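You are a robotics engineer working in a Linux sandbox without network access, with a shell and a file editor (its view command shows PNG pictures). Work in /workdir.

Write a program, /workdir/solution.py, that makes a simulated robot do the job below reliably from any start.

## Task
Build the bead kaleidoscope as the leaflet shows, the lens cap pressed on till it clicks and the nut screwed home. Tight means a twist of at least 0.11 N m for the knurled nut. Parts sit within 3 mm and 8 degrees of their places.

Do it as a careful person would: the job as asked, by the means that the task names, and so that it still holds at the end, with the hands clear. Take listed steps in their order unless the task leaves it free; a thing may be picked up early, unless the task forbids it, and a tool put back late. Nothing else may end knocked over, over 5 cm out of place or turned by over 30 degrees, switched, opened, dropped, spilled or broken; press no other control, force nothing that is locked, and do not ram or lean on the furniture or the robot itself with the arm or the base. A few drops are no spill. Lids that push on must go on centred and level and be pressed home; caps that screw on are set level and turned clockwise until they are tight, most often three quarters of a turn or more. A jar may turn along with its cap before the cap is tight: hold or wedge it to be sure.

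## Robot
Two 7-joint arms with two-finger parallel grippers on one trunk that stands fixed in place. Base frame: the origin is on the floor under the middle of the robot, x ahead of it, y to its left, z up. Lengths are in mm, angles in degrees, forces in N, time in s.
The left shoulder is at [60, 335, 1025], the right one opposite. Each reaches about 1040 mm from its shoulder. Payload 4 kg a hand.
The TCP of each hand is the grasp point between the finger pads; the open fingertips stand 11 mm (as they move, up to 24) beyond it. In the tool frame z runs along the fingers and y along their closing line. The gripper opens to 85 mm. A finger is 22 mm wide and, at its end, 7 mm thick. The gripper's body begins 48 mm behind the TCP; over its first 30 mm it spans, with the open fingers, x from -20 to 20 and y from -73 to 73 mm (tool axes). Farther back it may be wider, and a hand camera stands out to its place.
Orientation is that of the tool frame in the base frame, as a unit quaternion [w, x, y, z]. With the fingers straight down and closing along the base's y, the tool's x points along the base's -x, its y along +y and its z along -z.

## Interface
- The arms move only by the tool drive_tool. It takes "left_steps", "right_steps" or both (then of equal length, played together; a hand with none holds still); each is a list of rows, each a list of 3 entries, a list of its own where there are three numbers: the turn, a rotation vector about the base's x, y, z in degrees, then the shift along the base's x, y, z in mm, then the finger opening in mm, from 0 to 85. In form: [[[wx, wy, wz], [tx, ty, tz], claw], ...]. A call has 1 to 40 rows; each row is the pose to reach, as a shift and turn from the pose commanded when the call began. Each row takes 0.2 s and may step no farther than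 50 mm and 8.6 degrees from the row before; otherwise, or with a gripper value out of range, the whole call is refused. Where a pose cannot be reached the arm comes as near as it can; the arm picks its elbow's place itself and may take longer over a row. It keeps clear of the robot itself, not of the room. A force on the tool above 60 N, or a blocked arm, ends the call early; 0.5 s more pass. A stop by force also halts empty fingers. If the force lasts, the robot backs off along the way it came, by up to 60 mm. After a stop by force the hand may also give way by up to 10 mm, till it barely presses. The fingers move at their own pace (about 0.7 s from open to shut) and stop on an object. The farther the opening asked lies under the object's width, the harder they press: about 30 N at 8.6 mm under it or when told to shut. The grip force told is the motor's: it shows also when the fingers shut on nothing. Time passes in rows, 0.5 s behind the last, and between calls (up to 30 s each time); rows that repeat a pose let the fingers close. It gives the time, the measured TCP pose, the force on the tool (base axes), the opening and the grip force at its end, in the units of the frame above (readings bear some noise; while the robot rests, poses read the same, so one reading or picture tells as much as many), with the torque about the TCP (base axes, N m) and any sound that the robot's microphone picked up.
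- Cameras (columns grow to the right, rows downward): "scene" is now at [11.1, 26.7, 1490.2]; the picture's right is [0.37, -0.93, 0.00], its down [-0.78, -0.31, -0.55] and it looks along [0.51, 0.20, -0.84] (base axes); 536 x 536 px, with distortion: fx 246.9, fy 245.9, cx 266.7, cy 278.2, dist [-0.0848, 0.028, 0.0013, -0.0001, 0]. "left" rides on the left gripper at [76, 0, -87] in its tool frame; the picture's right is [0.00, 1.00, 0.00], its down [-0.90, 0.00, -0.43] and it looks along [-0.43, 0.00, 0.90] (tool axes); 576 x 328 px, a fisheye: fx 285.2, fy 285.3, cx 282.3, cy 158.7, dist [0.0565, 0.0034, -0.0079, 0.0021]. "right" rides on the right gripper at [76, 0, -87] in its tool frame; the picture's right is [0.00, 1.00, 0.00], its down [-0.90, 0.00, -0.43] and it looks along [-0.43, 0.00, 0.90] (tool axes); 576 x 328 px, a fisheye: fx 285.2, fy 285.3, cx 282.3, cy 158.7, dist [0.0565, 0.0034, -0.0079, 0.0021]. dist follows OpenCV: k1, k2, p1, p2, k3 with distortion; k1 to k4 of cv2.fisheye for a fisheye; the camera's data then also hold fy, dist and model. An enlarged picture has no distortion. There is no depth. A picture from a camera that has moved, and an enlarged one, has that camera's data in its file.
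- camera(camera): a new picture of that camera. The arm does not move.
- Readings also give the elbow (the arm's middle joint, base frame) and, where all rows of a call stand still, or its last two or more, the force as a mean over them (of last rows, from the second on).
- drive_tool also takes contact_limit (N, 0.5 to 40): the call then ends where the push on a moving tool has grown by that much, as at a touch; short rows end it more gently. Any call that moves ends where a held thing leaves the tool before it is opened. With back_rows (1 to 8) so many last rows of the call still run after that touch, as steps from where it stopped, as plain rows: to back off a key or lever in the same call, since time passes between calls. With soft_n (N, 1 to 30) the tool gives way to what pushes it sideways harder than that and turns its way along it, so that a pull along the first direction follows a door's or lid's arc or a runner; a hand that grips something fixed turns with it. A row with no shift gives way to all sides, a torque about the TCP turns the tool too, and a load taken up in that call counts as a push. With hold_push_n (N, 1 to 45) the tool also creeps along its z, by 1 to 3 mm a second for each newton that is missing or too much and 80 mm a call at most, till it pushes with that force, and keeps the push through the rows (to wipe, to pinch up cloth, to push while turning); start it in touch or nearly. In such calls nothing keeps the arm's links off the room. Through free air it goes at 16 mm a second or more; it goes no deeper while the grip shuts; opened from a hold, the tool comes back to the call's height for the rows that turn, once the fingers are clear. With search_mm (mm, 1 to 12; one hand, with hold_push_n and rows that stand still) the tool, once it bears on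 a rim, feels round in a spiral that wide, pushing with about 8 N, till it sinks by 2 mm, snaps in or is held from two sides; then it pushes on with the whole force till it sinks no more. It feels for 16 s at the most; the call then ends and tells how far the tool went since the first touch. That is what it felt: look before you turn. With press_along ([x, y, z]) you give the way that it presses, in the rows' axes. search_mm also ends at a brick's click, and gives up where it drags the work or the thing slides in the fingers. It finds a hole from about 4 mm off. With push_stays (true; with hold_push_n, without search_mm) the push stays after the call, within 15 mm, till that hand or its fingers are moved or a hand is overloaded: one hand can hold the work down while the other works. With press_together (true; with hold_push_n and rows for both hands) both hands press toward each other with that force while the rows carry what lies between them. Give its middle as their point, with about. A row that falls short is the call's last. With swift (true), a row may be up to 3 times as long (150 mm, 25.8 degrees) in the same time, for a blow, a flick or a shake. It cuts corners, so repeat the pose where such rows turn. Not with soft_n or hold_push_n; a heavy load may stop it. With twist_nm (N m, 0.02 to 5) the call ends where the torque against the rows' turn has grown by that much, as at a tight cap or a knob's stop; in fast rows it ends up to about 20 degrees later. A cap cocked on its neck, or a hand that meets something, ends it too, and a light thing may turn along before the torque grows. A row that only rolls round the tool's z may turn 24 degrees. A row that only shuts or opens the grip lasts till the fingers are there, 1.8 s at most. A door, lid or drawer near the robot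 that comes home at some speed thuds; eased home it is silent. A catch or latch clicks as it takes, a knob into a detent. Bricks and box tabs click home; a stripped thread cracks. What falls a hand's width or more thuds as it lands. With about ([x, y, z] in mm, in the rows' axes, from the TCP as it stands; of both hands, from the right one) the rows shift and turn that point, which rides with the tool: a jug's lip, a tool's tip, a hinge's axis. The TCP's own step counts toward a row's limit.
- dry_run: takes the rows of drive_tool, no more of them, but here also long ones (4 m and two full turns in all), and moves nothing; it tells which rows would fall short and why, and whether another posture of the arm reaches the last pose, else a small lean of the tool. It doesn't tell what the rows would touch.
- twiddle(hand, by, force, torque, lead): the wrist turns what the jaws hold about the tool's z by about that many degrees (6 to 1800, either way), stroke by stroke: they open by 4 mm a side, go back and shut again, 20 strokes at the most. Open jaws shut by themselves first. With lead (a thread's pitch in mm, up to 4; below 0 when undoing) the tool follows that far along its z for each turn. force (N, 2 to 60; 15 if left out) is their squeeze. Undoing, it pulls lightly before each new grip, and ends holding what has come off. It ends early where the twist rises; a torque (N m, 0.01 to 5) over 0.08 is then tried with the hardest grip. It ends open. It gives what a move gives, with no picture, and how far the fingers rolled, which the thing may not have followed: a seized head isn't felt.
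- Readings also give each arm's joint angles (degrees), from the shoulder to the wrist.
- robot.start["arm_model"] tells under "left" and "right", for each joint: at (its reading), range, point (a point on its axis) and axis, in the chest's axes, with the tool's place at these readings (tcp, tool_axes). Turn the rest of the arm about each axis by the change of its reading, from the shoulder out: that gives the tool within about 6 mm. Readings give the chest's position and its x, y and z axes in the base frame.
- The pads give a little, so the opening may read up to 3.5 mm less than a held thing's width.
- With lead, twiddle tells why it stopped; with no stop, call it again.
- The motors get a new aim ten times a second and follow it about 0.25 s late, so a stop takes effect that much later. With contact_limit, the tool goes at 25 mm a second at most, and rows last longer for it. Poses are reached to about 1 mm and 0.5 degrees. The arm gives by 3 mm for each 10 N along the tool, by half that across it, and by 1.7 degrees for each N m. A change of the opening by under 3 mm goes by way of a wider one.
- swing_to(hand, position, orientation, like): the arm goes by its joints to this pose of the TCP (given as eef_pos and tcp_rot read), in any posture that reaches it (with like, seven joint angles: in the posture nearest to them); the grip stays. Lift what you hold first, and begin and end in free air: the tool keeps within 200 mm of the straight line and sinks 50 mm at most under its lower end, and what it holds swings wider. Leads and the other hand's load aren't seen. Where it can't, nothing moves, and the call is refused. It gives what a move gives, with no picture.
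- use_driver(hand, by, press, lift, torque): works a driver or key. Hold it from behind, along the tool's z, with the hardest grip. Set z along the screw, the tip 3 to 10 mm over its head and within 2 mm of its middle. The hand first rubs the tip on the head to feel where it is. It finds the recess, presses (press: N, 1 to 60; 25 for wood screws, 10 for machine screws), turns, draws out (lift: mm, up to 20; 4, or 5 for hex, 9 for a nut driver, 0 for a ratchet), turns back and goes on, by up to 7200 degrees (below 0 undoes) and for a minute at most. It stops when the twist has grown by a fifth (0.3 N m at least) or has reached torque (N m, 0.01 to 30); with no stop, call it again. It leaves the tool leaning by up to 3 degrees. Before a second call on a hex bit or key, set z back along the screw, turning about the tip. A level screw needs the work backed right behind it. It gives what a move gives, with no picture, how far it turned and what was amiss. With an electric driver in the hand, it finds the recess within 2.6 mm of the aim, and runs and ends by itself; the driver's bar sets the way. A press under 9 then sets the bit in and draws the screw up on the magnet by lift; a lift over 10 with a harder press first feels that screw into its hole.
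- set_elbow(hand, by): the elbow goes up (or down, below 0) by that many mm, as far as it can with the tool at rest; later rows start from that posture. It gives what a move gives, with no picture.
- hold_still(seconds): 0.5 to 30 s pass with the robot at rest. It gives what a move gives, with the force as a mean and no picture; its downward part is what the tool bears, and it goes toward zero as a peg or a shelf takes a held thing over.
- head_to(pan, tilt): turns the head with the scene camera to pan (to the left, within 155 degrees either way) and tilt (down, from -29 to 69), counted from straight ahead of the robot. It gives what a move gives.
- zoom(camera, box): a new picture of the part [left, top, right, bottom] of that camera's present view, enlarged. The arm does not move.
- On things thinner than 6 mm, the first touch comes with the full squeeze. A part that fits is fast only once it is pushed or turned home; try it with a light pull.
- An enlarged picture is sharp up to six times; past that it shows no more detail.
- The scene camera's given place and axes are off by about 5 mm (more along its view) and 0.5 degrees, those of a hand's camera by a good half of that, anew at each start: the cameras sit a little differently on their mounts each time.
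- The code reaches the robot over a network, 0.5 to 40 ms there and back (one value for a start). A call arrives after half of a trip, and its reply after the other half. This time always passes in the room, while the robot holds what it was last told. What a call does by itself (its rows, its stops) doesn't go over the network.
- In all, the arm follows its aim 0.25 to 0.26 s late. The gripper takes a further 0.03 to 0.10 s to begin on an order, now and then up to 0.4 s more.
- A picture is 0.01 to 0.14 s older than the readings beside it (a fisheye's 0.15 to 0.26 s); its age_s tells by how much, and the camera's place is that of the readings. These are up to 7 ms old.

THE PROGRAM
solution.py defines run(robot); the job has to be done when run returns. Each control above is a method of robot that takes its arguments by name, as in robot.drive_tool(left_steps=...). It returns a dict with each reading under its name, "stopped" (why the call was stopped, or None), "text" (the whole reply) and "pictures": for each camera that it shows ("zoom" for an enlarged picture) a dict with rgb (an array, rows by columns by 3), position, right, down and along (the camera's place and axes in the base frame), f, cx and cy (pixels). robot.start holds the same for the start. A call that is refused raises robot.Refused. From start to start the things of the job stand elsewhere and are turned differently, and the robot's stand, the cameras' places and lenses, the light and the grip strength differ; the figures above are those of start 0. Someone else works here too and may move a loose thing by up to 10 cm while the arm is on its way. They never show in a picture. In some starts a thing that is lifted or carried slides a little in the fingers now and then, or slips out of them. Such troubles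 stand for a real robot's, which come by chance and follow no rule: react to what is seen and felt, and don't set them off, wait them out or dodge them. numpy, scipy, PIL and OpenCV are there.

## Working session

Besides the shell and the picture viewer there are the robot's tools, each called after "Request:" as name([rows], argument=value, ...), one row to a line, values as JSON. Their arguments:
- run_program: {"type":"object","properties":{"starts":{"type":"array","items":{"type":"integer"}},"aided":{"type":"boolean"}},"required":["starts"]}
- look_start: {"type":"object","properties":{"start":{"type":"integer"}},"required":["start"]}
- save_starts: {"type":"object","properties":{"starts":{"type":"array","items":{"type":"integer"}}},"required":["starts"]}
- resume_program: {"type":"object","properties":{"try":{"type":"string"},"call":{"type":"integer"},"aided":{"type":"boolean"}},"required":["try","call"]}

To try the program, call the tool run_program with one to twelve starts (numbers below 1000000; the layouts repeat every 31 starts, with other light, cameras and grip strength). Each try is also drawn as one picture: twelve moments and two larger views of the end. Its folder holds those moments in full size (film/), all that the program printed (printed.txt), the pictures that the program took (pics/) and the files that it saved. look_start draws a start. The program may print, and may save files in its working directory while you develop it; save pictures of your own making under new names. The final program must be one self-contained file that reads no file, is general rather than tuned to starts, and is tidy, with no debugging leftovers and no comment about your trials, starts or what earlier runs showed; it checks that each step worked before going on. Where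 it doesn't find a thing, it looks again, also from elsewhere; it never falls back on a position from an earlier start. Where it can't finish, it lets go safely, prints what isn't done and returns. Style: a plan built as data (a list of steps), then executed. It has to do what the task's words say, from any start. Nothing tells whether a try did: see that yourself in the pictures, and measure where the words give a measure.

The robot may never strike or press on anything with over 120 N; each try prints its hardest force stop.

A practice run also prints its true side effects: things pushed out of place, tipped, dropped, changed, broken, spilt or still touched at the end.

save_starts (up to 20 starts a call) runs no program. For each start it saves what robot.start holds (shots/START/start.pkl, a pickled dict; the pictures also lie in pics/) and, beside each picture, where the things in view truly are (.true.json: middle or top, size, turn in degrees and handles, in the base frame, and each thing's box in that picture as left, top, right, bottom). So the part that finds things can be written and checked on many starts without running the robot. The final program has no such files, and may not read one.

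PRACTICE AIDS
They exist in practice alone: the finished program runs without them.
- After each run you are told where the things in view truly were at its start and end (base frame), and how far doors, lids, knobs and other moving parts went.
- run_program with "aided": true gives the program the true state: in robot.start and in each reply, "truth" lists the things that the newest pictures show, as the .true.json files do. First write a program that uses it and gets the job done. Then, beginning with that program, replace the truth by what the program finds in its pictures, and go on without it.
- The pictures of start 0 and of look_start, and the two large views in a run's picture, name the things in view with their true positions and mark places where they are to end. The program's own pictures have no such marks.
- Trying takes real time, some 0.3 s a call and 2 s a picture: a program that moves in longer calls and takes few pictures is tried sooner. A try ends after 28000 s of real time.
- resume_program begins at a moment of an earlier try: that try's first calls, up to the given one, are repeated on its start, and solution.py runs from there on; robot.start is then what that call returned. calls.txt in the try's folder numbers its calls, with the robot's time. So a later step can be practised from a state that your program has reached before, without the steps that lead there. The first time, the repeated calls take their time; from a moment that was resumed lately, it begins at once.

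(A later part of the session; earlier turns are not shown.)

```bash
cd /workdir/dev; wc -l src/*.py spy.py lib.py; cat src/00*.py 2>/dev/null; cat src/10_geometry.py src/20_vision.py
```

```text
  100 src/10_geometry.py
  219 src/20_vision.py
   31 src/30_board.py
  110 src/35_parts.py
  110 src/38_bench.py
  138 src/40_hand.py
   72 src/50_grasps.py
  467 src/60_builder.py
   75 spy.py
   28 lib.py
 1350 total
from dataclasses import dataclass
from functools import lru_cache
from itertools import product

import cv2
import numpy as np
from scipy.optimize import minimize
from scipy.spatial.transform import Rotation

UP = np.array([0.0, 0.0, 1.0])


class Trouble(Exception):
    """A step did not work out; it may be tried again."""


# ---------------------------------------------------------------- geometry

def heading(yaw):
    return np.array([np.cos(np.radians(yaw)), np.sin(np.radians(yaw)), 0.0])


def bearing(vector):
    return float(np.degrees(np.arctan2(vector[1], vector[0])))


def wrap(angle, period=360.0):
    return (angle + period / 2) % period - period / 2


def turn(vector):
    """Rotation matrix of a rotation vector in degrees."""
    return cv2.Rodrigues(np.radians(np.asarray(vector, float)))[0]


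def turn_of(matrix):
    return Rotation.from_matrix(matrix).as_rotvec(degrees=True)


def unit(vector):
    return vector / np.linalg.norm(vector, axis=-1, keepdims=True)


def flat(vector):
    """Length in the horizontal plane."""
    return np.linalg.norm(np.asarray(vector)[..., :2], axis=-1)


def tool_frame(yaw, pitch):
    """Fingers down, leaning toward yaw by pitch, the camera on that side."""
    ahead = heading(yaw)
    c, s = np.cos(np.radians(pitch)), np.sin(np.radians(pitch))
    x, z = c * ahead + s * UP, s * ahead - c * UP
    return np.stack([x, np.cross(z, x), z], axis=1)


@dataclass
class Pose:
    """A place and three axes. A part's place is the middle of its underside."""
    at: np.ndarray
    axes: np.ndarray

    def __call__(self, points):
        return np.asarray(points, float) @ self.axes.T + self.at

    def __mul__(self, other):
        return Pose(self(other.at), self.axes @ other.axes)

    def inverse(self):
        return Pose(-self.axes.T @ self.at, self.axes.T)

    def shifted(self, by):
        return Pose(self.at + by, self.axes)

    def turned(self, angle, pivot):
        """Turned anticlockwise about the upright axis through pivot."""
        axes = turn([0, 0, angle])
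        return Pose(pivot + axes @ (self.at - pivot), axes @ self.axes)

    @property
    def yaw(self):
        return bearing(self.axes[:, 0])

    @property
    def tilt(self):
        return float(np.degrees(np.arccos(np.clip(self.axes[2, 2], -1, 1))))


def standing(at, yaw=0.0):
    return Pose(np.array(at, float), turn([0, 0, yaw]))


def tool_yaw(tool):
    return bearing(tool.axes[:, 1]) + 90


def angle_between(one, other):
    return float(np.linalg.norm(turn_of(one.axes @ other.axes.T)))


# ---------------------------------------------------------------- pictures

FAINT_EDGE = 3.0


class Outline:
    """Points along a thing's visible edges, with each edge's direction."""

    def __init__(self, points, along):
        self.points, self.along = np.asarray(points, float), np.asarray(along, float)

    def __add__(self, other):
        return Outline(np.vstack([self.points, other.points]), np.vstack([self.along, other.along]))

    def placed(self, pose):
        return Outline(pose(self.points), self.along @ pose.axes.T)

    def where(self, keep):
        return Outline(self.points[keep], self.along[keep])


def rings(*circles, x=0.0, count=72):
    """Level circles, each given as (radius, height), round an upright axis."""
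    angle = np.linspace(0, 2 * np.pi, count, endpoint=False)
    out = np.stack([np.cos(angle), np.sin(angle), 0 * angle], axis=1)
    return Outline(np.vstack([r * out + [x, 0, z] for r, z in circles]),
                   np.vstack([np.cross(UP, out)] * len(circles)))


def lines(*segments, count=16):
    share = np.linspace(0.06, 0.94, count)[:, None]
    ends = np.array(segments, float)
    return Outline(np.vstack([a + share * (b - a) for a, b in ends]),
                   np.repeat(unit(ends[:, 1] - ends[:, 0]), count, axis=0))


def polygon(corners, count=16):
    return lines(*zip(corners, np.roll(corners, 1, axis=0)), count=count)


def flanks(camera, x, radius, bottom, top):
    """The two lines that bound an upright cylinder as seen from camera."""
    aside = radius * heading(bearing(camera - [x, 0, 0]) + 90)
    return lines(*(([x, 0, bottom] + side * aside, [x, 0, top] + side * aside) for side in (1, -1)), count=30)


def edge_tensor(image, blur):
    """Per pixel: the colour gradient as a vector of doubled angle, and its squared size."""
    smooth = cv2.GaussianBlur(image, (0, 0), blur)
    gx = cv2.Sobel(smooth, cv2.CV_32F, 1, 0, scale=blur / 8)
    gy = cv2.Sobel(smooth, cv2.CV_32F, 0, 1, scale=blur / 8)
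    over_colours = np.ones((1, 3), np.float32)
    return np.dstack([cv2.transform(term, over_colours)
                      for term in (gx * gx - gy * gy, 2 * gx * gy, gx * gx + gy * gy)])


def pick_pixels(image, pixels):
    """Interpolated values at (column, row) places; zero outside the picture."""
    pixels = np.asarray(pixels, np.float32)
    grid = pixels if pixels.ndim == 3 else pixels[None]
    values = cv2.remap(image, grid, None, cv2.INTER_LINEAR, borderMode=cv2.BORDER_CONSTANT)
    return values if pixels.ndim == 3 else values[0]


def level_grid(pose, half, step):
    """Points of a level rectangle about a pose; rows run along its y, columns along its x."""
    xs, ys = (np.arange(-h, h + step / 2, step) for h in np.broadcast_to(half, 2))
    x, y = np.meshgrid(xs, ys)
    return pose(np.dstack([x, y, 0 * x]))


def given_pose(picture):
    axes = np.stack([picture["right"], picture["down"], picture["along"]], axis=1)
    return Pose(np.array(picture["position"], float), Rotation.from_matrix(axes).as_matrix())


class View:
    """A picture with the pose of the camera that took it."""

    def __init__(self, picture, pose=None):
        self.lens = picture
        self.rgb = picture["rgb"].astype(np.float32)
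        self.pose = pose or given_pose(picture)
        self.tensors = {}
        self.clear = cv2.erode(np.ones(self.rgb.shape[:2], np.float32), np.ones((9, 9)), borderValue=0)

    def project(self, points):
        local = (np.asarray(points, float) - self.pose.at) @ self.pose.axes
        depth = np.maximum(local[..., 2], 1e-3)
        x, y = local[..., 0] / depth, local[..., 1] / depth
        lens, k = self.lens, self.lens.get("dist")
        if lens.get("model") == "fisheye":
            radius = np.hypot(x, y) + 1e-12
            angle = np.arctan(radius)
            scale = angle * np.polyval([k[3], k[2], k[1], k[0], 1], angle ** 2) / radius
            x, y = x * scale, y * scale
        elif k is not None:
            r2 = x * x + y * y
            scale = np.polyval([k[4], k[1], k[0], 1], r2)
            x, y = (x * scale + 2 * k[2] * x * y + k[3] * (r2 + 2 * x * x),
                    y * scale + k[2] * (r2 + 2 * y * y) + 2 * k[3] * x * y)
        return np.stack([lens["cx"] + lens["f"] * x, lens["cy"] + lens.get("fy", lens["f"]) * y], axis=-1) - 0.5

    def onto_level(self, points, height):
        """Where the lines of sight through these points cross a height."""
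        rays = points - self.pose.at
        return self.pose.at + rays * (height - self.pose.at[2]) / rays[..., 2:]

    def pixel_size(self, point):
        return float((point - self.pose.at) @ self.pose.axes[:, 2]) / self.lens["f"]

    def colours(self, points):
        return pick_pixels(self.rgb, self.project(points))

    def hide(self, corners):
        """From now on, disregard what lies behind this convex body."""
        cv2.fillConvexPoly(self.clear, cv2.convexHull(self.project(corners).astype(np.int32)), 0)

    def shows(self, points):
        return pick_pixels(self.clear, self.project(points))

    def edges_on(self, outline, blur):
        """For each outline point: squared gradient across the outline, and in all. blur is in mm."""
        blur = max(0.8, round(2.5 * blur / self.pixel_size(outline.points.mean(axis=0))) / 2.5)
        if blur not in self.tensors:
            self.tensors[blur] = edge_tensor(self.rgb, blur)
        pixels = self.project(outline.points)
        dx, dy = unit(self.project(outline.points + 0.1 * outline.along) - pixels).T
        c, s, size = pick_pixels(self.tensors[blur], pixels).T
        return np.maximum(size - c * (dx * dx - dy * dy) - s * 2 * dx * dy, 0) / 2, size

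    def evidence(self, outline, blur):
        """Each point of the outline that lies on an edge counts up to 1; clutter cancels out."""
        across, size = self.edges_on(outline, blur)
        return float(self.shows(outline.points) @ ((2 * across - size) / (size + FAINT_EDGE ** 2)))

    def match(self, outline, blur=0.3):
        """The share of the outline, as far as it shows, that the picture bears out."""
        return self.evidence(outline, blur) / max(self.shows(outline.points).sum(), len(outline.points) / 2)

    def search(self, outline, yaws, middle, half, count):
        """The best few level poses of an outline within half mm of middle, best first."""
        level = outline.points[:, 2].mean() * UP
        step = max(0.45, self.pixel_size(middle + level))
        edge = int(flat(outline.points).max() * 1.15 / step) + 2
        grid = level_grid(standing(middle + level), step * (int(half / step) + edge), step)
        c, s, size = cv2.split(edge_tensor(self.colours(grid), 1.2))
        weight = self.shows(grid) / (size + FAINT_EDGE ** 2)
        fields, scores = (c * weight, s * weight), []
        for yaw in yaws:
            placed = outline.placed(standing(middle, yaw))
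            spots, onward = (self.onto_level(placed.points + t * placed.along, grid[0, 0, 2]) for t in (0, 0.1))
            columns, rows = np.clip(np.round((spots - middle)[:, :2] / step).astype(int) + edge, 0, 2 * edge).T
            dx, dy = unit(onward - spots)[:, :2].T
            kernels = np.zeros((2, 2 * edge + 1, 2 * edge + 1), np.float32)
            np.add.at(kernels, (0, rows, columns), dy * dy - dx * dx)
            np.add.at(kernels, (1, rows, columns), -2 * dx * dy)
            scores.append(sum(cv2.matchTemplate(*pair, cv2.TM_CCORR) for pair in zip(fields, kernels)))
        score, which = np.max(scores, axis=0) / len(outline.points), np.argmax(scores, axis=0)
        found = []
        while len(found) < count and score.max() > 0.25:
            row, column = np.unravel_index(score.argmax(), score.shape)
            found.append(standing(grid[row + edge, column + edge] - level, yaws[which[row, column]]))
            cv2.circle(score, (int(column), int(row)), int(8 / step), -1, -1)
        return found


def fit(views, outline, pose, free="xy", blurs=(0.6, 0.3, 0.15)):
    """The pose at which the outline lies best on the edges in these views. free names shifts
    (x, y, z) and turns (a, b about x, y; c about z); blurs are in mm, from coarse to fine."""
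    index = ["xyzabc".index(name) for name in free]
    pivot = outline.points.mean(axis=0)
    degrees = np.degrees(1 / np.linalg.norm(outline.points - pivot, axis=1).mean())
    for blur in blurs:
        start, middle = pose, pose(pivot)
        shown = [view.shows(pose(outline.points)) for view in views]
        sight = unit(middle - np.mean([view.pose.at for view in views], axis=0))
        ways = np.stack([[1, 0, 0], [0, 1, 0], 4 * sight], axis=1)

        def posed(values):
            change = np.zeros(6)
            change[index] = values
            axes = turn(degrees * change[3:]) @ start.axes
            return Pose(middle + ways @ change[:3] - axes @ pivot, axes)

        def misfit(values):
            placed = outline.placed(posed(values))
            return -sum(np.mean(part * view.edges_on(placed, blur)[0] ** 0.25) for view, part in zip(views, shown))

        step = max(blur, views[0].pixel_size(middle))
        pose = posed(minimize(misfit, np.zeros(len(index)), method="Nelder-Mead",
                              options={"initial_simplex": step * np.eye(len(index) + 1, len(index), -1),
                                       "xatol": step / 15, "fatol": 2e-3}).x)
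    return pose


def nudge(view, outline, pose, span):
    """The pose shifted level, by up to span mm, to where the outline matches best."""
    shifts = level_grid(standing([0, 0, 0]), span, 0.8).reshape(-1, 3)
    return max((pose.shifted(by) for by in shifts), key=lambda there: view.match(outline.placed(there), 0.5))


# The hand camera as it is built, and the edges of the open finger pads, in the tool frame.
MOUNT = Pose(np.array([76.3, 0.0, -86.4]), turn([0, 0, 90]) @ turn([-25.5, 0, 0]))
PAD_EDGES = [((11, 49.55, -26), (11, 49.55, 7)), ((11, 44.35, -26), (11, 44.35, 7)),
             ((10.5, 44.5, 8.5), (10.5, 49.5, 8.5)), ((11, 44.5, -26.5), (11, 49.5, -26.5)),
             ((-7, 42.75, 11), (7, 42.75, 11)), ((-11, 42.8, -22), (-11, 42.8, 6))]
PADS = lines(*PAD_EDGES, *(np.array(PAD_EDGES) * [1, -1, 1]))


def measure_mount(picture):
    """Where the camera really sits on the hand, from how it sees the open fingers."""
    view = View(picture, MOUNT)
    steps = np.arange(-6, 6.1, 0.75)
    guesses = [standing(MOUNT.axes @ [x, y, z]) for x in steps for y in steps for z in (-4, 0, 4)]
    pads = max(guesses, key=lambda pose: view.match(PADS.placed(pose), 0.55))
    return fit([view], PADS, pads, "xyz", (0.6, 0.3)).inverse() * MOUNT
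```

```bash
cd /workdir/dev; cat src/30_board.py src/35_parts.py src/38_bench.py
```

```text
# ---------------------------------------------------------------- the bead board

DESK_HEIGHT = 740.0                  # of any desk, roughly; the views of the board then tell it exactly
FELT_HALF = np.array([243.0, 123.0])
RIM_WIDTH, RIM_HEIGHT = 7.0, 3.5
FELT_OVER_DESK = 9.0
FELT_EDGE = polygon([[*(FELT_HALF * sign), 3] for sign in ((1, 1), (-1, 1), (-1, -1), (1, -1))], count=80)


def blueness(rgb):
    return (rgb[..., 2] - rgb[..., 0]) / (rgb.sum(axis=-1) + 30.0)


def find_board(view):
    """The board's pose (x along it, y away from the robot): the rectangle of its size
    that is most blue against its surround. None if there is no such thing in view."""
    step = 5.0
    grid = level_grid(standing([650, 100, DESK_HEIGHT]), (600, 900), step)
    blue = blueness(view.colours(grid))
    patch = level_grid(standing([0, 0, 0]), 320, step)
    best, board = 0.09, None
    for yaw in np.arange(0, 180, 2.0):
        beyond = (np.abs(patch @ turn([0, 0, yaw]))[..., :2] - FELT_HALF).max(axis=2)
        inside, around = (beyond < 0) & (beyond > -40), (beyond >= 0) & (beyond < 30)
        contrast = cv2.filter2D(blue, -1, inside / inside.sum() - around / around.sum())
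        if contrast.max() > best:
            at = grid.reshape(-1, 3)[contrast.argmax()]
            best, board = contrast.max(), standing(at, yaw if heading(yaw + 90) @ at > 0 else yaw - 180)
    return board


# ---------------------------------------------------------------- the parts

AXLE_OFFSET, AXLE_HEIGHT = 28.6, 157.0
MOUTH_HEIGHT, BOSS_HEIGHT = 99.0, 97.0
PRISM_LENGTH = 78.0


def triangle(radius, height):
    return polygon([radius * heading(yaw) + height * UP for yaw in (0, 120, 240)])


def colour_between(view, pose, inner, outer, height):
    """Mean colour of what shows of a level annulus."""
    points = pose(rings(*((r, height) for r in np.linspace(inner, outer, 6))).points)
    return np.average(view.colours(points), axis=0, weights=view.shows(points) + 1e-6)


def plain_grey(view, pose):
    colours = view.colours(pose(rings((2, PRISM_LENGTH), (4, PRISM_LENGTH)).points))
    return abs(blueness(colours.mean(axis=0))) < 0.14 and colours.std(axis=0).mean() < 30


def white_in_brass(view, pose):
    lens, rim = colour_between(view, pose, 0, 11, 12), colour_between(view, pose, 15, 19, 12)
    return lens[2] > rim[2] + 15 and blueness(rim) < -0.05


def white_with_hole(view, pose):
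    face, hole = colour_between(view, pose, 4.6, 5.6, 14), colour_between(view, pose, 0, 2, 14)
    return abs(blueness(face)) < 0.13 and hole.sum() < 0.9 * face.sum()


def blue_beads(view, pose):
    return blueness(colour_between(view, pose, 18, 33, 6)) > 0


def red_beads(view, pose):
    red, green, blue = colour_between(view, pose, 18, 33, 6)
    return red > 1.3 * max(green, blue)


def brass_with_hole(view, pose):
    face, hole = colour_between(view, pose, 6, 11, 15), colour_between(view, pose, 0, 2, 15)
    return blueness(face) < -0.05 and hole.sum() < 0.9 * face.sum()


def dark_inside(view, pose):
    return colour_between(view, pose, 0, 12, 16)[0] < colour_between(view, pose, 17, 21, 16)[0]


@dataclass(frozen=True)
class Grip:
    pitch: float           # the tool's lean
    low: float             # the fingertips' height over the part's underside
    cost: float


def leaning_grips(*lows):
    return tuple(Grip(pitch, low, cost + 2 * rank) for rank, low in enumerate(lows)
                 for pitch, cost in ((25, 0), (10, 1), (35, 1), (48, 3)))


@dataclass(eq=False)
class Part:
    name: str
    columns: tuple         # its bulk as upright cylinders: (x, radius, top)
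    face: Outline          # edges in one level plane: what is searched for
    outline: Outline       # all edges seen from above: what is measured by
    looks: object = None   # tells by colour whether an outline found is this part
    width: float = 0.0     # between the fingers
    grips: tuple = ()
    seat: tuple = (0, 0, 0)    # its place in the tube's frame, whose x points at the axle
    yaws: tuple = (0,)

    @property
    def radius(self):
        return max(radius for _, radius, _ in self.columns)

    @property
    def height(self):
        return max(top for _, _, top in self.columns)

    def hull(self):
        return rings((self.radius + 1, 0), (self.radius + 1, self.height), count=16).points


WHEEL = dict(columns=((0, 38, 5), (0, 9, 17)), face=rings((38, 5), (36, 5)),
             outline=rings((38, 5), (36, 5), (9, 17), (4.25, 17), (3.3, 16.1)), width=18, grips=leaning_grips(8))
TUBE = Part("tube", ((0, 31, 6), (0, 17.2, MOUTH_HEIGHT), (AXLE_OFFSET, 6, BOSS_HEIGHT), (AXLE_OFFSET, 3, AXLE_HEIGHT)),
            rings((17.2, 99), (14.4, 99)), rings((17.2, 99), (15.2, 99), (14.05, 97.8)), width=34.4,
            grips=(Grip(15, 84, 0), Grip(28, 82, 0.5), Grip(4, 84, 2), Grip(60, 55, 4)))
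PRISM = Part("mirror prism", ((0, 13.2, PRISM_LENGTH),), triangle(12.9, PRISM_LENGTH),
             triangle(13.15, PRISM_LENGTH - 0.3) + triangle(12.4, PRISM_LENGTH), plain_grey,
             19.8, leaning_grips(60), (0, 0, 20), tuple(range(0, 120, 6)))
CAP = Part("lens cap", ((0, 20.5, 12),), rings((20.4, 12), (13.3, 12)),
           rings((20.5, 11), (19.6, 12), (13.8, 12), (13.1, 11.3)), white_in_brass,
           41, leaning_grips(2, 5.5), (0, 0, 91))
COLLAR = Part("spacer collar", ((0, 6.5, 14),), rings((6.5, 14), (3.5, 14)),
              rings((6.5, 14), (4.1, 14), (3.3, 13.2)), white_with_hole,
              13, leaning_grips(2, 6), (AXLE_OFFSET, 0, 97.5))
BLUE_WHEEL = Part("blue wheel", looks=blue_beads, seat=(AXLE_OFFSET, 0, 112), **WHEEL)
RED_WHEEL = Part("red wheel", looks=red_beads, seat=(AXLE_OFFSET, 0, 129), **WHEEL)
NUT = Part("knurled nut", ((0, 13.2, 15),), rings((12.8, 15), (3.5, 15)),
           rings((12.95, 14.2), (12.15, 15), (4.28, 15), (3.35, 14.1)), brass_with_hole,
           26, (Grip(0, 2, -8), Grip(0, 6, -6)) + leaning_grips(2, 6), (AXLE_OFFSET, 0, 146))
RING = Part("wooden ring", ((0, 23, 16),), rings((23, 16), (15.5, 16)), rings((23, 16), (15.5, 16)), dark_inside)
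LOOSE_PARTS = (BLUE_WHEEL, RED_WHEEL, CAP, NUT, PRISM, COLLAR)
FOOT = rings((31, 3))


# ---------------------------------------------------------------- what is known of the desk

class Bench:
    """The board, where each thing stands, and which parts are on the tube."""

    def __init__(self, board):
        self.board, self.places, self.fitted, self.dismissed = board, {}, [TUBE], []

    def loose(self):
        return [part for part in LOOSE_PARTS if part not in self.fitted]

    def beyond_felt(self, points):
        return (np.abs(self.board.inverse()(points)[..., :2]) - FELT_HALF).max(axis=-1)

    def level(self, at):
        """The height of the felt or the desk at this place."""
        return self.board.at[2] - (FELT_OVER_DESK if self.beyond_felt(at) > RIM_WIDTH else 0)

    def tube_columns(self):
        return [(x + part.seat[0], radius, top + part.seat[2])
                for part in self.fitted for x, radius, top in part.columns]

    def columns(self, without=None):
        """Everything that stands on the desk, as rows of x, y, top and radius."""
        return np.array([[*pose([x, 0, top]), radius] for part, pose in self.places.items() if part is not without
                         for x, radius, top in (self.tube_columns() if part is TUBE else part.columns)]).reshape(-1, 4)

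    def gaps(self, points, without=None):
        """How far these points keep from each thing, from the board's rim and from the leaflet behind it."""
        columns = self.columns(without)
        aside = flat(points[:, None, :2] - columns[:, :2]) - columns[:, 3]
        things = np.maximum(aside, points[:, 2:] - columns[:, 2]).min(axis=0)
        _, across, up = self.board.inverse()(points).T
        rim = np.maximum(np.abs(self.beyond_felt(points) - RIM_WIDTH / 2) - RIM_WIDTH / 2, up - RIM_HEIGHT)
        leaflet = np.where(up < 275, FELT_HALF[1] + 25 + 0.25 * up - across, np.inf)
        return np.array([*things, rim.min(), leaflet.min()])

    def set_on_surface(self, view, part, pose, lift=0.0):
        """The pose moved along the line of sight till the part stands on what is under it."""
        up = (part.face.points[:, 2].mean() + lift) * UP
        return Pose(view.onto_level(pose.at + up, self.level(pose.at) + up[2]) - up, pose.axes)

    def sight_part(self, view, part, middle, half):
        """(match, pose) of the best upright sighting of a loose part, or None."""
        found = []
        for pose in view.search(part.face, part.yaws, middle, half, 4):
            pose = self.set_on_surface(view, part, pose)
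            if part.looks(view, pose) and not self.ruled_out(part, pose):
                pose = fit([view], part.face, pose, "xyc" if part is PRISM else "xy", (0.6,))
                found.append((view.match(part.face.placed(pose), 0.5), pose))
        return max((seen for seen in found if seen[0] > 0.66), key=lambda seen: seen[0], default=None)

    def ruled_out(self, part, pose):
        return any(other is part and flat(at - pose.at) < 6 for other, at in self.dismissed)

    def axle_outline(self, view, pose):
        bottom = max([BOSS_HEIGHT] + [part.seat[2] + part.height for part in self.fitted if part.seat[0]])
        tip = rings((1.9, AXLE_HEIGHT), (2.8, AXLE_HEIGHT - 1), x=AXLE_OFFSET, count=24)
        return tip + flanks(pose.inverse()(view.pose.at), AXLE_OFFSET, 2.9, min(bottom, 150), AXLE_HEIGHT - 1)

    def tube_outline(self, view, pose):
        """What shows of the tube and the parts on it, in the tube's frame."""
        outline = FOOT + rings((6, BOSS_HEIGHT), x=AXLE_OFFSET, count=40) + self.axle_outline(view, pose)
        for part in self.fitted:
            if part is not PRISM:
                outline += part.outline.placed(standing(part.seat))
        camera, points = pose.inverse()(view.pose.at), outline.points
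        keep = np.ones(len(points), bool)
        for x, radius, top in self.tube_columns():
            under = top - points[:, 2]
            crossing = points + (camera - points) * (under / (camera[2] - points[:, 2]))[:, None]
            keep &= (under < 3.5) | (flat(crossing - [x, 0, 0]) > radius - 0.3)
        return outline.where(keep)

    def tube_match(self, view, pose):
        return view.match(self.tube_outline(view, pose).placed(pose), 0.5)

    def sight_tube(self, view, middle, half):
        """(match, pose) of the tube with what is on it, or None: first its widest top, then its turn."""
        top = [part for part in self.fitted if part not in (PRISM, COLLAR, NUT)][-1]
        seat, found = standing(top.seat), []
        for pose in view.search(top.face.placed(standing(top.seat[2] * UP)), (0,), middle, half, 4):
            pose = self.set_on_surface(view, top, pose, top.seat[2]).shifted(top.seat[2] * UP)
            pose = fit([view], top.face, pose, "xy", (0.6,))
            if view.match(top.face.placed(pose), 0.5) > 0.55:
                pose = max((standing(pose.at, yaw) * seat.inverse() for yaw in range(0, 360, 3)),
                           key=lambda there: view.evidence(self.tube_outline(view, there).placed(there), 0.8))
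                pose = fit([view], self.tube_outline(view, pose), pose, "xyc", (0.6, 0.3))
                if top.seat[0] or view.match(FOOT.placed(pose), 0.9) > 0.5:
                    found.append((self.tube_match(view, pose), pose))
        return max((seen for seen in found if seen[0] > 0.5), key=lambda seen: seen[0], default=None)

    def note(self, views, in_hand=None):
        """Take from these views where things stand. Returns the things that were seen."""
        seen = []
        for part in [TUBE, *self.loose()] + [RING] * (RING not in self.places):
            sightings = []
            for view in views if part is not in_hand else ():
                middle = view.onto_level(view.pose([0, 0, 100]), self.board.at[2])
                half = 0.6 * view.pixel_size(middle) * view.rgb.shape[0]
                sightings.append(self.sight_tube(view, middle, half) if part is TUBE
                                 else self.sight_part(view, part, middle, half))
            if any(sightings):
                pose = self.places[part] = max(filter(None, sightings), key=lambda seen: seen[0])[1]
                seen.append(part)
                for view, (x, radius, top) in product(views, self.tube_columns() if part is TUBE else part.columns):
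                    view.hide(pose(rings((0.7 * radius, top), x=x, count=12).points))
        return seen
```

```bash
cd /workdir/dev; cat src/40_hand.py src/50_grasps.py
```

```text
# ---------------------------------------------------------------- the arms

WRIST_BEHIND_TCP = 309.0
WRIST_NEAREST, WRIST_FARTHEST = 275.0, 712.0


def fingertip(opening):
    """How far the fingertips stand beyond the TCP."""
    return float(np.interp(opening, [0, 14, 28, 40, 56, 70, 85], [23.8, 24.2, 23.7, 22.4, 19.5, 15.8, 10.8]))


def finger_corners(opening):
    corners = np.array([[x, opening / 2 + y, z] for x in (-12.5, 12.5) for y, z in
                        ((-1.5, -40), (-1.5, fingertip(opening) + 1.5), (9, fingertip(opening) + 1.5), (24, -40))])
    return corners, corners * [1, -1, 1]


@lru_cache(None)
def hand_bulk(opening):
    """Points that fill the fingers, the gripper, its camera and the wrist, in the tool frame."""
    y, tip = opening / 2, fingertip(opening)
    boxes = [((-11, 11), (y, y + 7.5), (tip - 19, tip), 4), ((-11, 11), (y, y + 15), (tip - 38, tip - 19), 7),
             ((-17, 17), (y, y + 32), (tip - 60, tip - 38), 9), ((-20, 20), (0, 70), (-95, -48), 10),
             ((-38, 38), (0, 43), (-142, -80), 14), ((-46, 46), (0, 46), (-310, -142), 23),
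             ((55, 95), (0, 18), (-110, -72), 10), ((40, 85), (0, 47), (-190, -140), 16)]
    half = np.vstack([list(product(*(np.linspace(a, b, int((b - a) / step) + 2) for a, b in sides)))
                      for *sides, step in boxes])
    return np.vstack([half, half * [1, -1, 1]])


def between(start, goal, shares):
    twist = turn_of(goal.axes @ start.axes.T)
    return [Pose(start.at + share * (goal.at - start.at), turn(share * twist) @ start.axes) for share in shares]


class Hand:
    """One arm and its gripper. aim is the pose last commanded, pose the one last measured."""

    def __init__(self, robot, side):
        self.robot, self.side, self.sounds = robot, side, ""
        self.shoulder = np.add(robot.start["chest position"], robot.start["arm_model"][side]["point"][1])
        self.read(robot.start)
        self.aim, self.opening = self.pose, min(self.width, 85.0)

    def read(self, reply):
        def value(name):
            return np.array(reply[f"{self.side}_{name}"], float)
        self.pose = Pose(value("eef_pos"), Rotation.from_quat(np.roll(value("tcp_rot"), -1)).as_matrix())
        self.force, self.torque = value("contact_force"), value("wrist_torque")
        self.width, self.joints = float(value("gripper_width")), value("joint angles")
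        self.stopped = reply["stopped"]
        self.sounds += str(reply.get("heard", ""))

    def azimuth(self, point):
        return bearing(point - self.shoulder)

    def wrist_distance(self, pose):
        return float(np.linalg.norm(pose([0, 0, -WRIST_BEHIND_TCP]) - self.shoulder))

    def reaches(self, *poses):
        return all(WRIST_NEAREST <= self.wrist_distance(pose) <= WRIST_FARTHEST for pose in poses)

    def within_reach(self, pose):
        """The pose, moved level toward or away from the shoulder as far as it takes."""
        outward = heading(self.azimuth(pose([0, 0, -WRIST_BEHIND_TCP])))
        options = (pose.shifted(way * by * outward) for by in range(0, 600, 4) for way in (1, -1))
        return next((option for option in options if self.reaches(option)), pose)

    def drive(self, poses, **options):
        """One call through these poses. True if it ran to its end."""
        rows = [[turn_of(pose.axes @ self.aim.axes.T).tolist(), (pose.at - self.aim.at).tolist(), float(self.opening)]
                for pose in poses]
        self.read(self.robot.drive_tool(**{f"{self.side}_steps": rows}, **options))
        off = max(np.linalg.norm(self.pose.at - poses[-1].at), 2 * angle_between(self.pose, poses[-1]))
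        arrived = not self.stopped and off < 8
        self.aim = poses[-1] if arrived else self.pose
        return arrived

    def move(self, goal, step=45.0, **options):
        """A straight move that starts and ends softly, at most step mm a row. True if it arrived."""
        count = int(np.pi / 2 * max(np.linalg.norm(goal.at - self.aim.at) / step, angle_between(self.aim, goal) / 8)) + 1
        poses = between(self.aim, goal, (1 - np.cos(np.arange(1, count + 1) * np.pi / count)) / 2) + [goal]
        return all(self.drive(poses[first:first + 40], **options) for first in range(0, len(poses), 40))

    def go(self, goal, **options):
        if not self.move(goal, **options):
            raise Trouble(f"the {self.side} hand did not get through ({self.stopped or 'out of reach'})")

    def feel(self, by, step, limit=3.0):
        """A slow, even move that ends at a touch. True if it touched."""
        count = min(40, int(np.linalg.norm(by) / step) + 1)
        poses = between(self.aim, self.aim.shifted(by), np.arange(1, count + 1) / count)
        return not self.drive(poses, contact_limit=limit)

    def roll(self, angle, pivot, step, lead=0.0, **options):
        """Turn clockwise about an upright axis, sinking by lead mm a turn. Returns the angle turned."""
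        start, before = self.aim, self.pose
        angles = np.linspace(0, angle, int(abs(angle) / step) + 2)[1:]
        poses = [start.turned(-a, pivot).shifted(-lead * a / 360 * UP) for a in angles]
        if self.drive(poses, **options):
            return angle
        return np.sign(angle) * ((np.sign(angle) * (tool_yaw(before) - tool_yaw(self.pose)) + 5) % 360 - 5)

    def set_fingers(self, opening):
        self.opening = float(np.clip(opening, 0, 85))
        self.drive([self.aim] * 2)

    def swing(self, goal, like):
        """Go by the joints, into the posture nearest to like."""
        quaternion = np.roll(Rotation.from_matrix(goal.axes).as_quat(), 1)
        self.read(self.robot.swing_to(hand=self.side, position=goal.at.tolist(),
                                      orientation=quaternion.tolist(), like=[float(a) for a in like]))
        self.aim = self.pose
        self.go(goal)


class Eye:
    """The camera on a hand."""

    def __init__(self, hand):
        self.hand, self.lens = hand, hand.robot.start["pictures"][hand.side]
        self.mount = measure_mount(self.lens)
        self.offset = (given_pose(self.lens) * MOUNT.inverse()).at - hand.pose.at

    def zoom(self, points, margin=6):
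        """An enlarged picture that holds these points."""
        pixels = View(self.lens, self.hand.pose * self.mount).project(points).reshape(-1, 2)
        size = np.array(self.lens["rgb"].shape[1::-1])
        half = np.clip(np.ptp(pixels, axis=0).max() / 2 + margin, 48, size.min() / 2)
        middle = np.clip((pixels.min(axis=0) + pixels.max(axis=0)) / 2, half, size - half)
        box = [int(edge) for edge in (*(middle - half), *(middle + half))]
        picture = self.hand.robot.zoom(camera=self.hand.side, box=box)["pictures"]["zoom"]
        view = View(picture, (given_pose(picture) * MOUNT.inverse() * self.mount).shifted(-self.offset))
        for finger in finger_corners(self.hand.width):
            view.hide(self.hand.pose(finger))
        return view


# ---------------------------------------------------------------- choosing grasps and places

CLEAR_HEIGHT = AXLE_HEIGHT + 22      # over the felt: whatever travels keeps above this
YAW_PLAY = 125.0                     # how far the wrist is turned from straight ahead, at most


@dataclass
class Grasp:
    grip: Grip
    yaw: float
    opening: float

    def tool(self, part, pose):
        """The tool's pose for this grasp on a part standing at pose."""
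        yaw, middle = self.yaw, pose.at
        if part is PRISM:            # one finger on a face, the other on the edge opposite
            yaw += wrap(pose.yaw + 90 - yaw, 60)
            middle = middle + 3.3 * heading(max((pose.yaw + corner for corner in (0, 120, 240)),
                                                key=lambda edge: abs(heading(edge) @ heading(yaw + 90))))
        axes = tool_frame(yaw, self.grip.pitch)
        lowest_corner = middle + self.grip.low * UP - max(2, 11 - self.grip.pitch / 4) * heading(yaw)
        return Pose(lowest_corner - axes @ [-11, 0, fingertip(part.width)], axes)


def crowding(gaps):
    """The cost of passing so close to things; infinite if too close."""
    return np.inf if gaps.min() < 1 else 0.25 * np.sum(np.maximum(7 - gaps, 0) ** 2)


def choose_grasp(bench, hand, part):
    """The grasp that keeps best clear of everything and that the arm reaches with ease."""
    pose = bench.places[part]
    ahead, options = hand.azimuth(pose.at), []
    yaws = pose.yaw + 90 + np.arange(0, 360, 60 if part is PRISM else 10)
    for grip, yaw, play in product(part.grips, yaws, (16, 8)):
        twist = abs(wrap(yaw - ahead))
        cost = grip.cost + twist / 40 + (play < 16)
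        if part is TUBE:
            cost += abs(wrap(yaw - pose.yaw)) / 30
        if twist <= YAW_PLAY - grip.pitch:
            options.append((cost, Grasp(grip, yaw, part.width + play)))
    best, choice = np.inf, None
    for cost, grasp in sorted(options, key=lambda option: option[0]):
        tool = grasp.tool(part, pose)
        if cost < best and hand.reaches(tool, tool.shifted(CLEAR_HEIGHT * UP * (part is not TUBE))):
            cost += crowding(bench.gaps(tool(hand_bulk(grasp.opening))))
            if cost < best:
                best, choice = cost, grasp
    if choice is None:
        raise Trouble(f"there is no room to take hold of the {part.name}")
    return choice


def spot_cost(bench, hand, part, at):
    """How badly a place suits a part: it should be at easy reach and leave room round the others."""
    cost = (max(abs(flat(at - hand.shoulder) - 555) - 25, 0) / 30) ** 2
    cost += max(bench.board.inverse()(at)[1] - 30, 0) / 20
    for other, pose in bench.places.items():
        if other is not part:
            room = flat(at - pose.at) - part.radius - other.radius
            wanted = 15 if other is RING else 75 if TUBE in (part, other) else 35
            cost += np.inf if room < 10 else (max(wanted - room, 0) / 18) ** 2
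    return cost if bench.beyond_felt(at) < -part.radius - 8 else np.inf


def free_spots(bench, hand, part, start):
    """Places on the felt for a part that comes from start, best first."""
    spots = level_grid(bench.board, FELT_HALF, 12).reshape(-1, 3)
    costs = np.array([spot_cost(bench, hand, part, at) + flat(at - start) / 150 for at in spots])
    return [spots[index] for index in np.argsort(costs) if np.isfinite(costs[index])]
```

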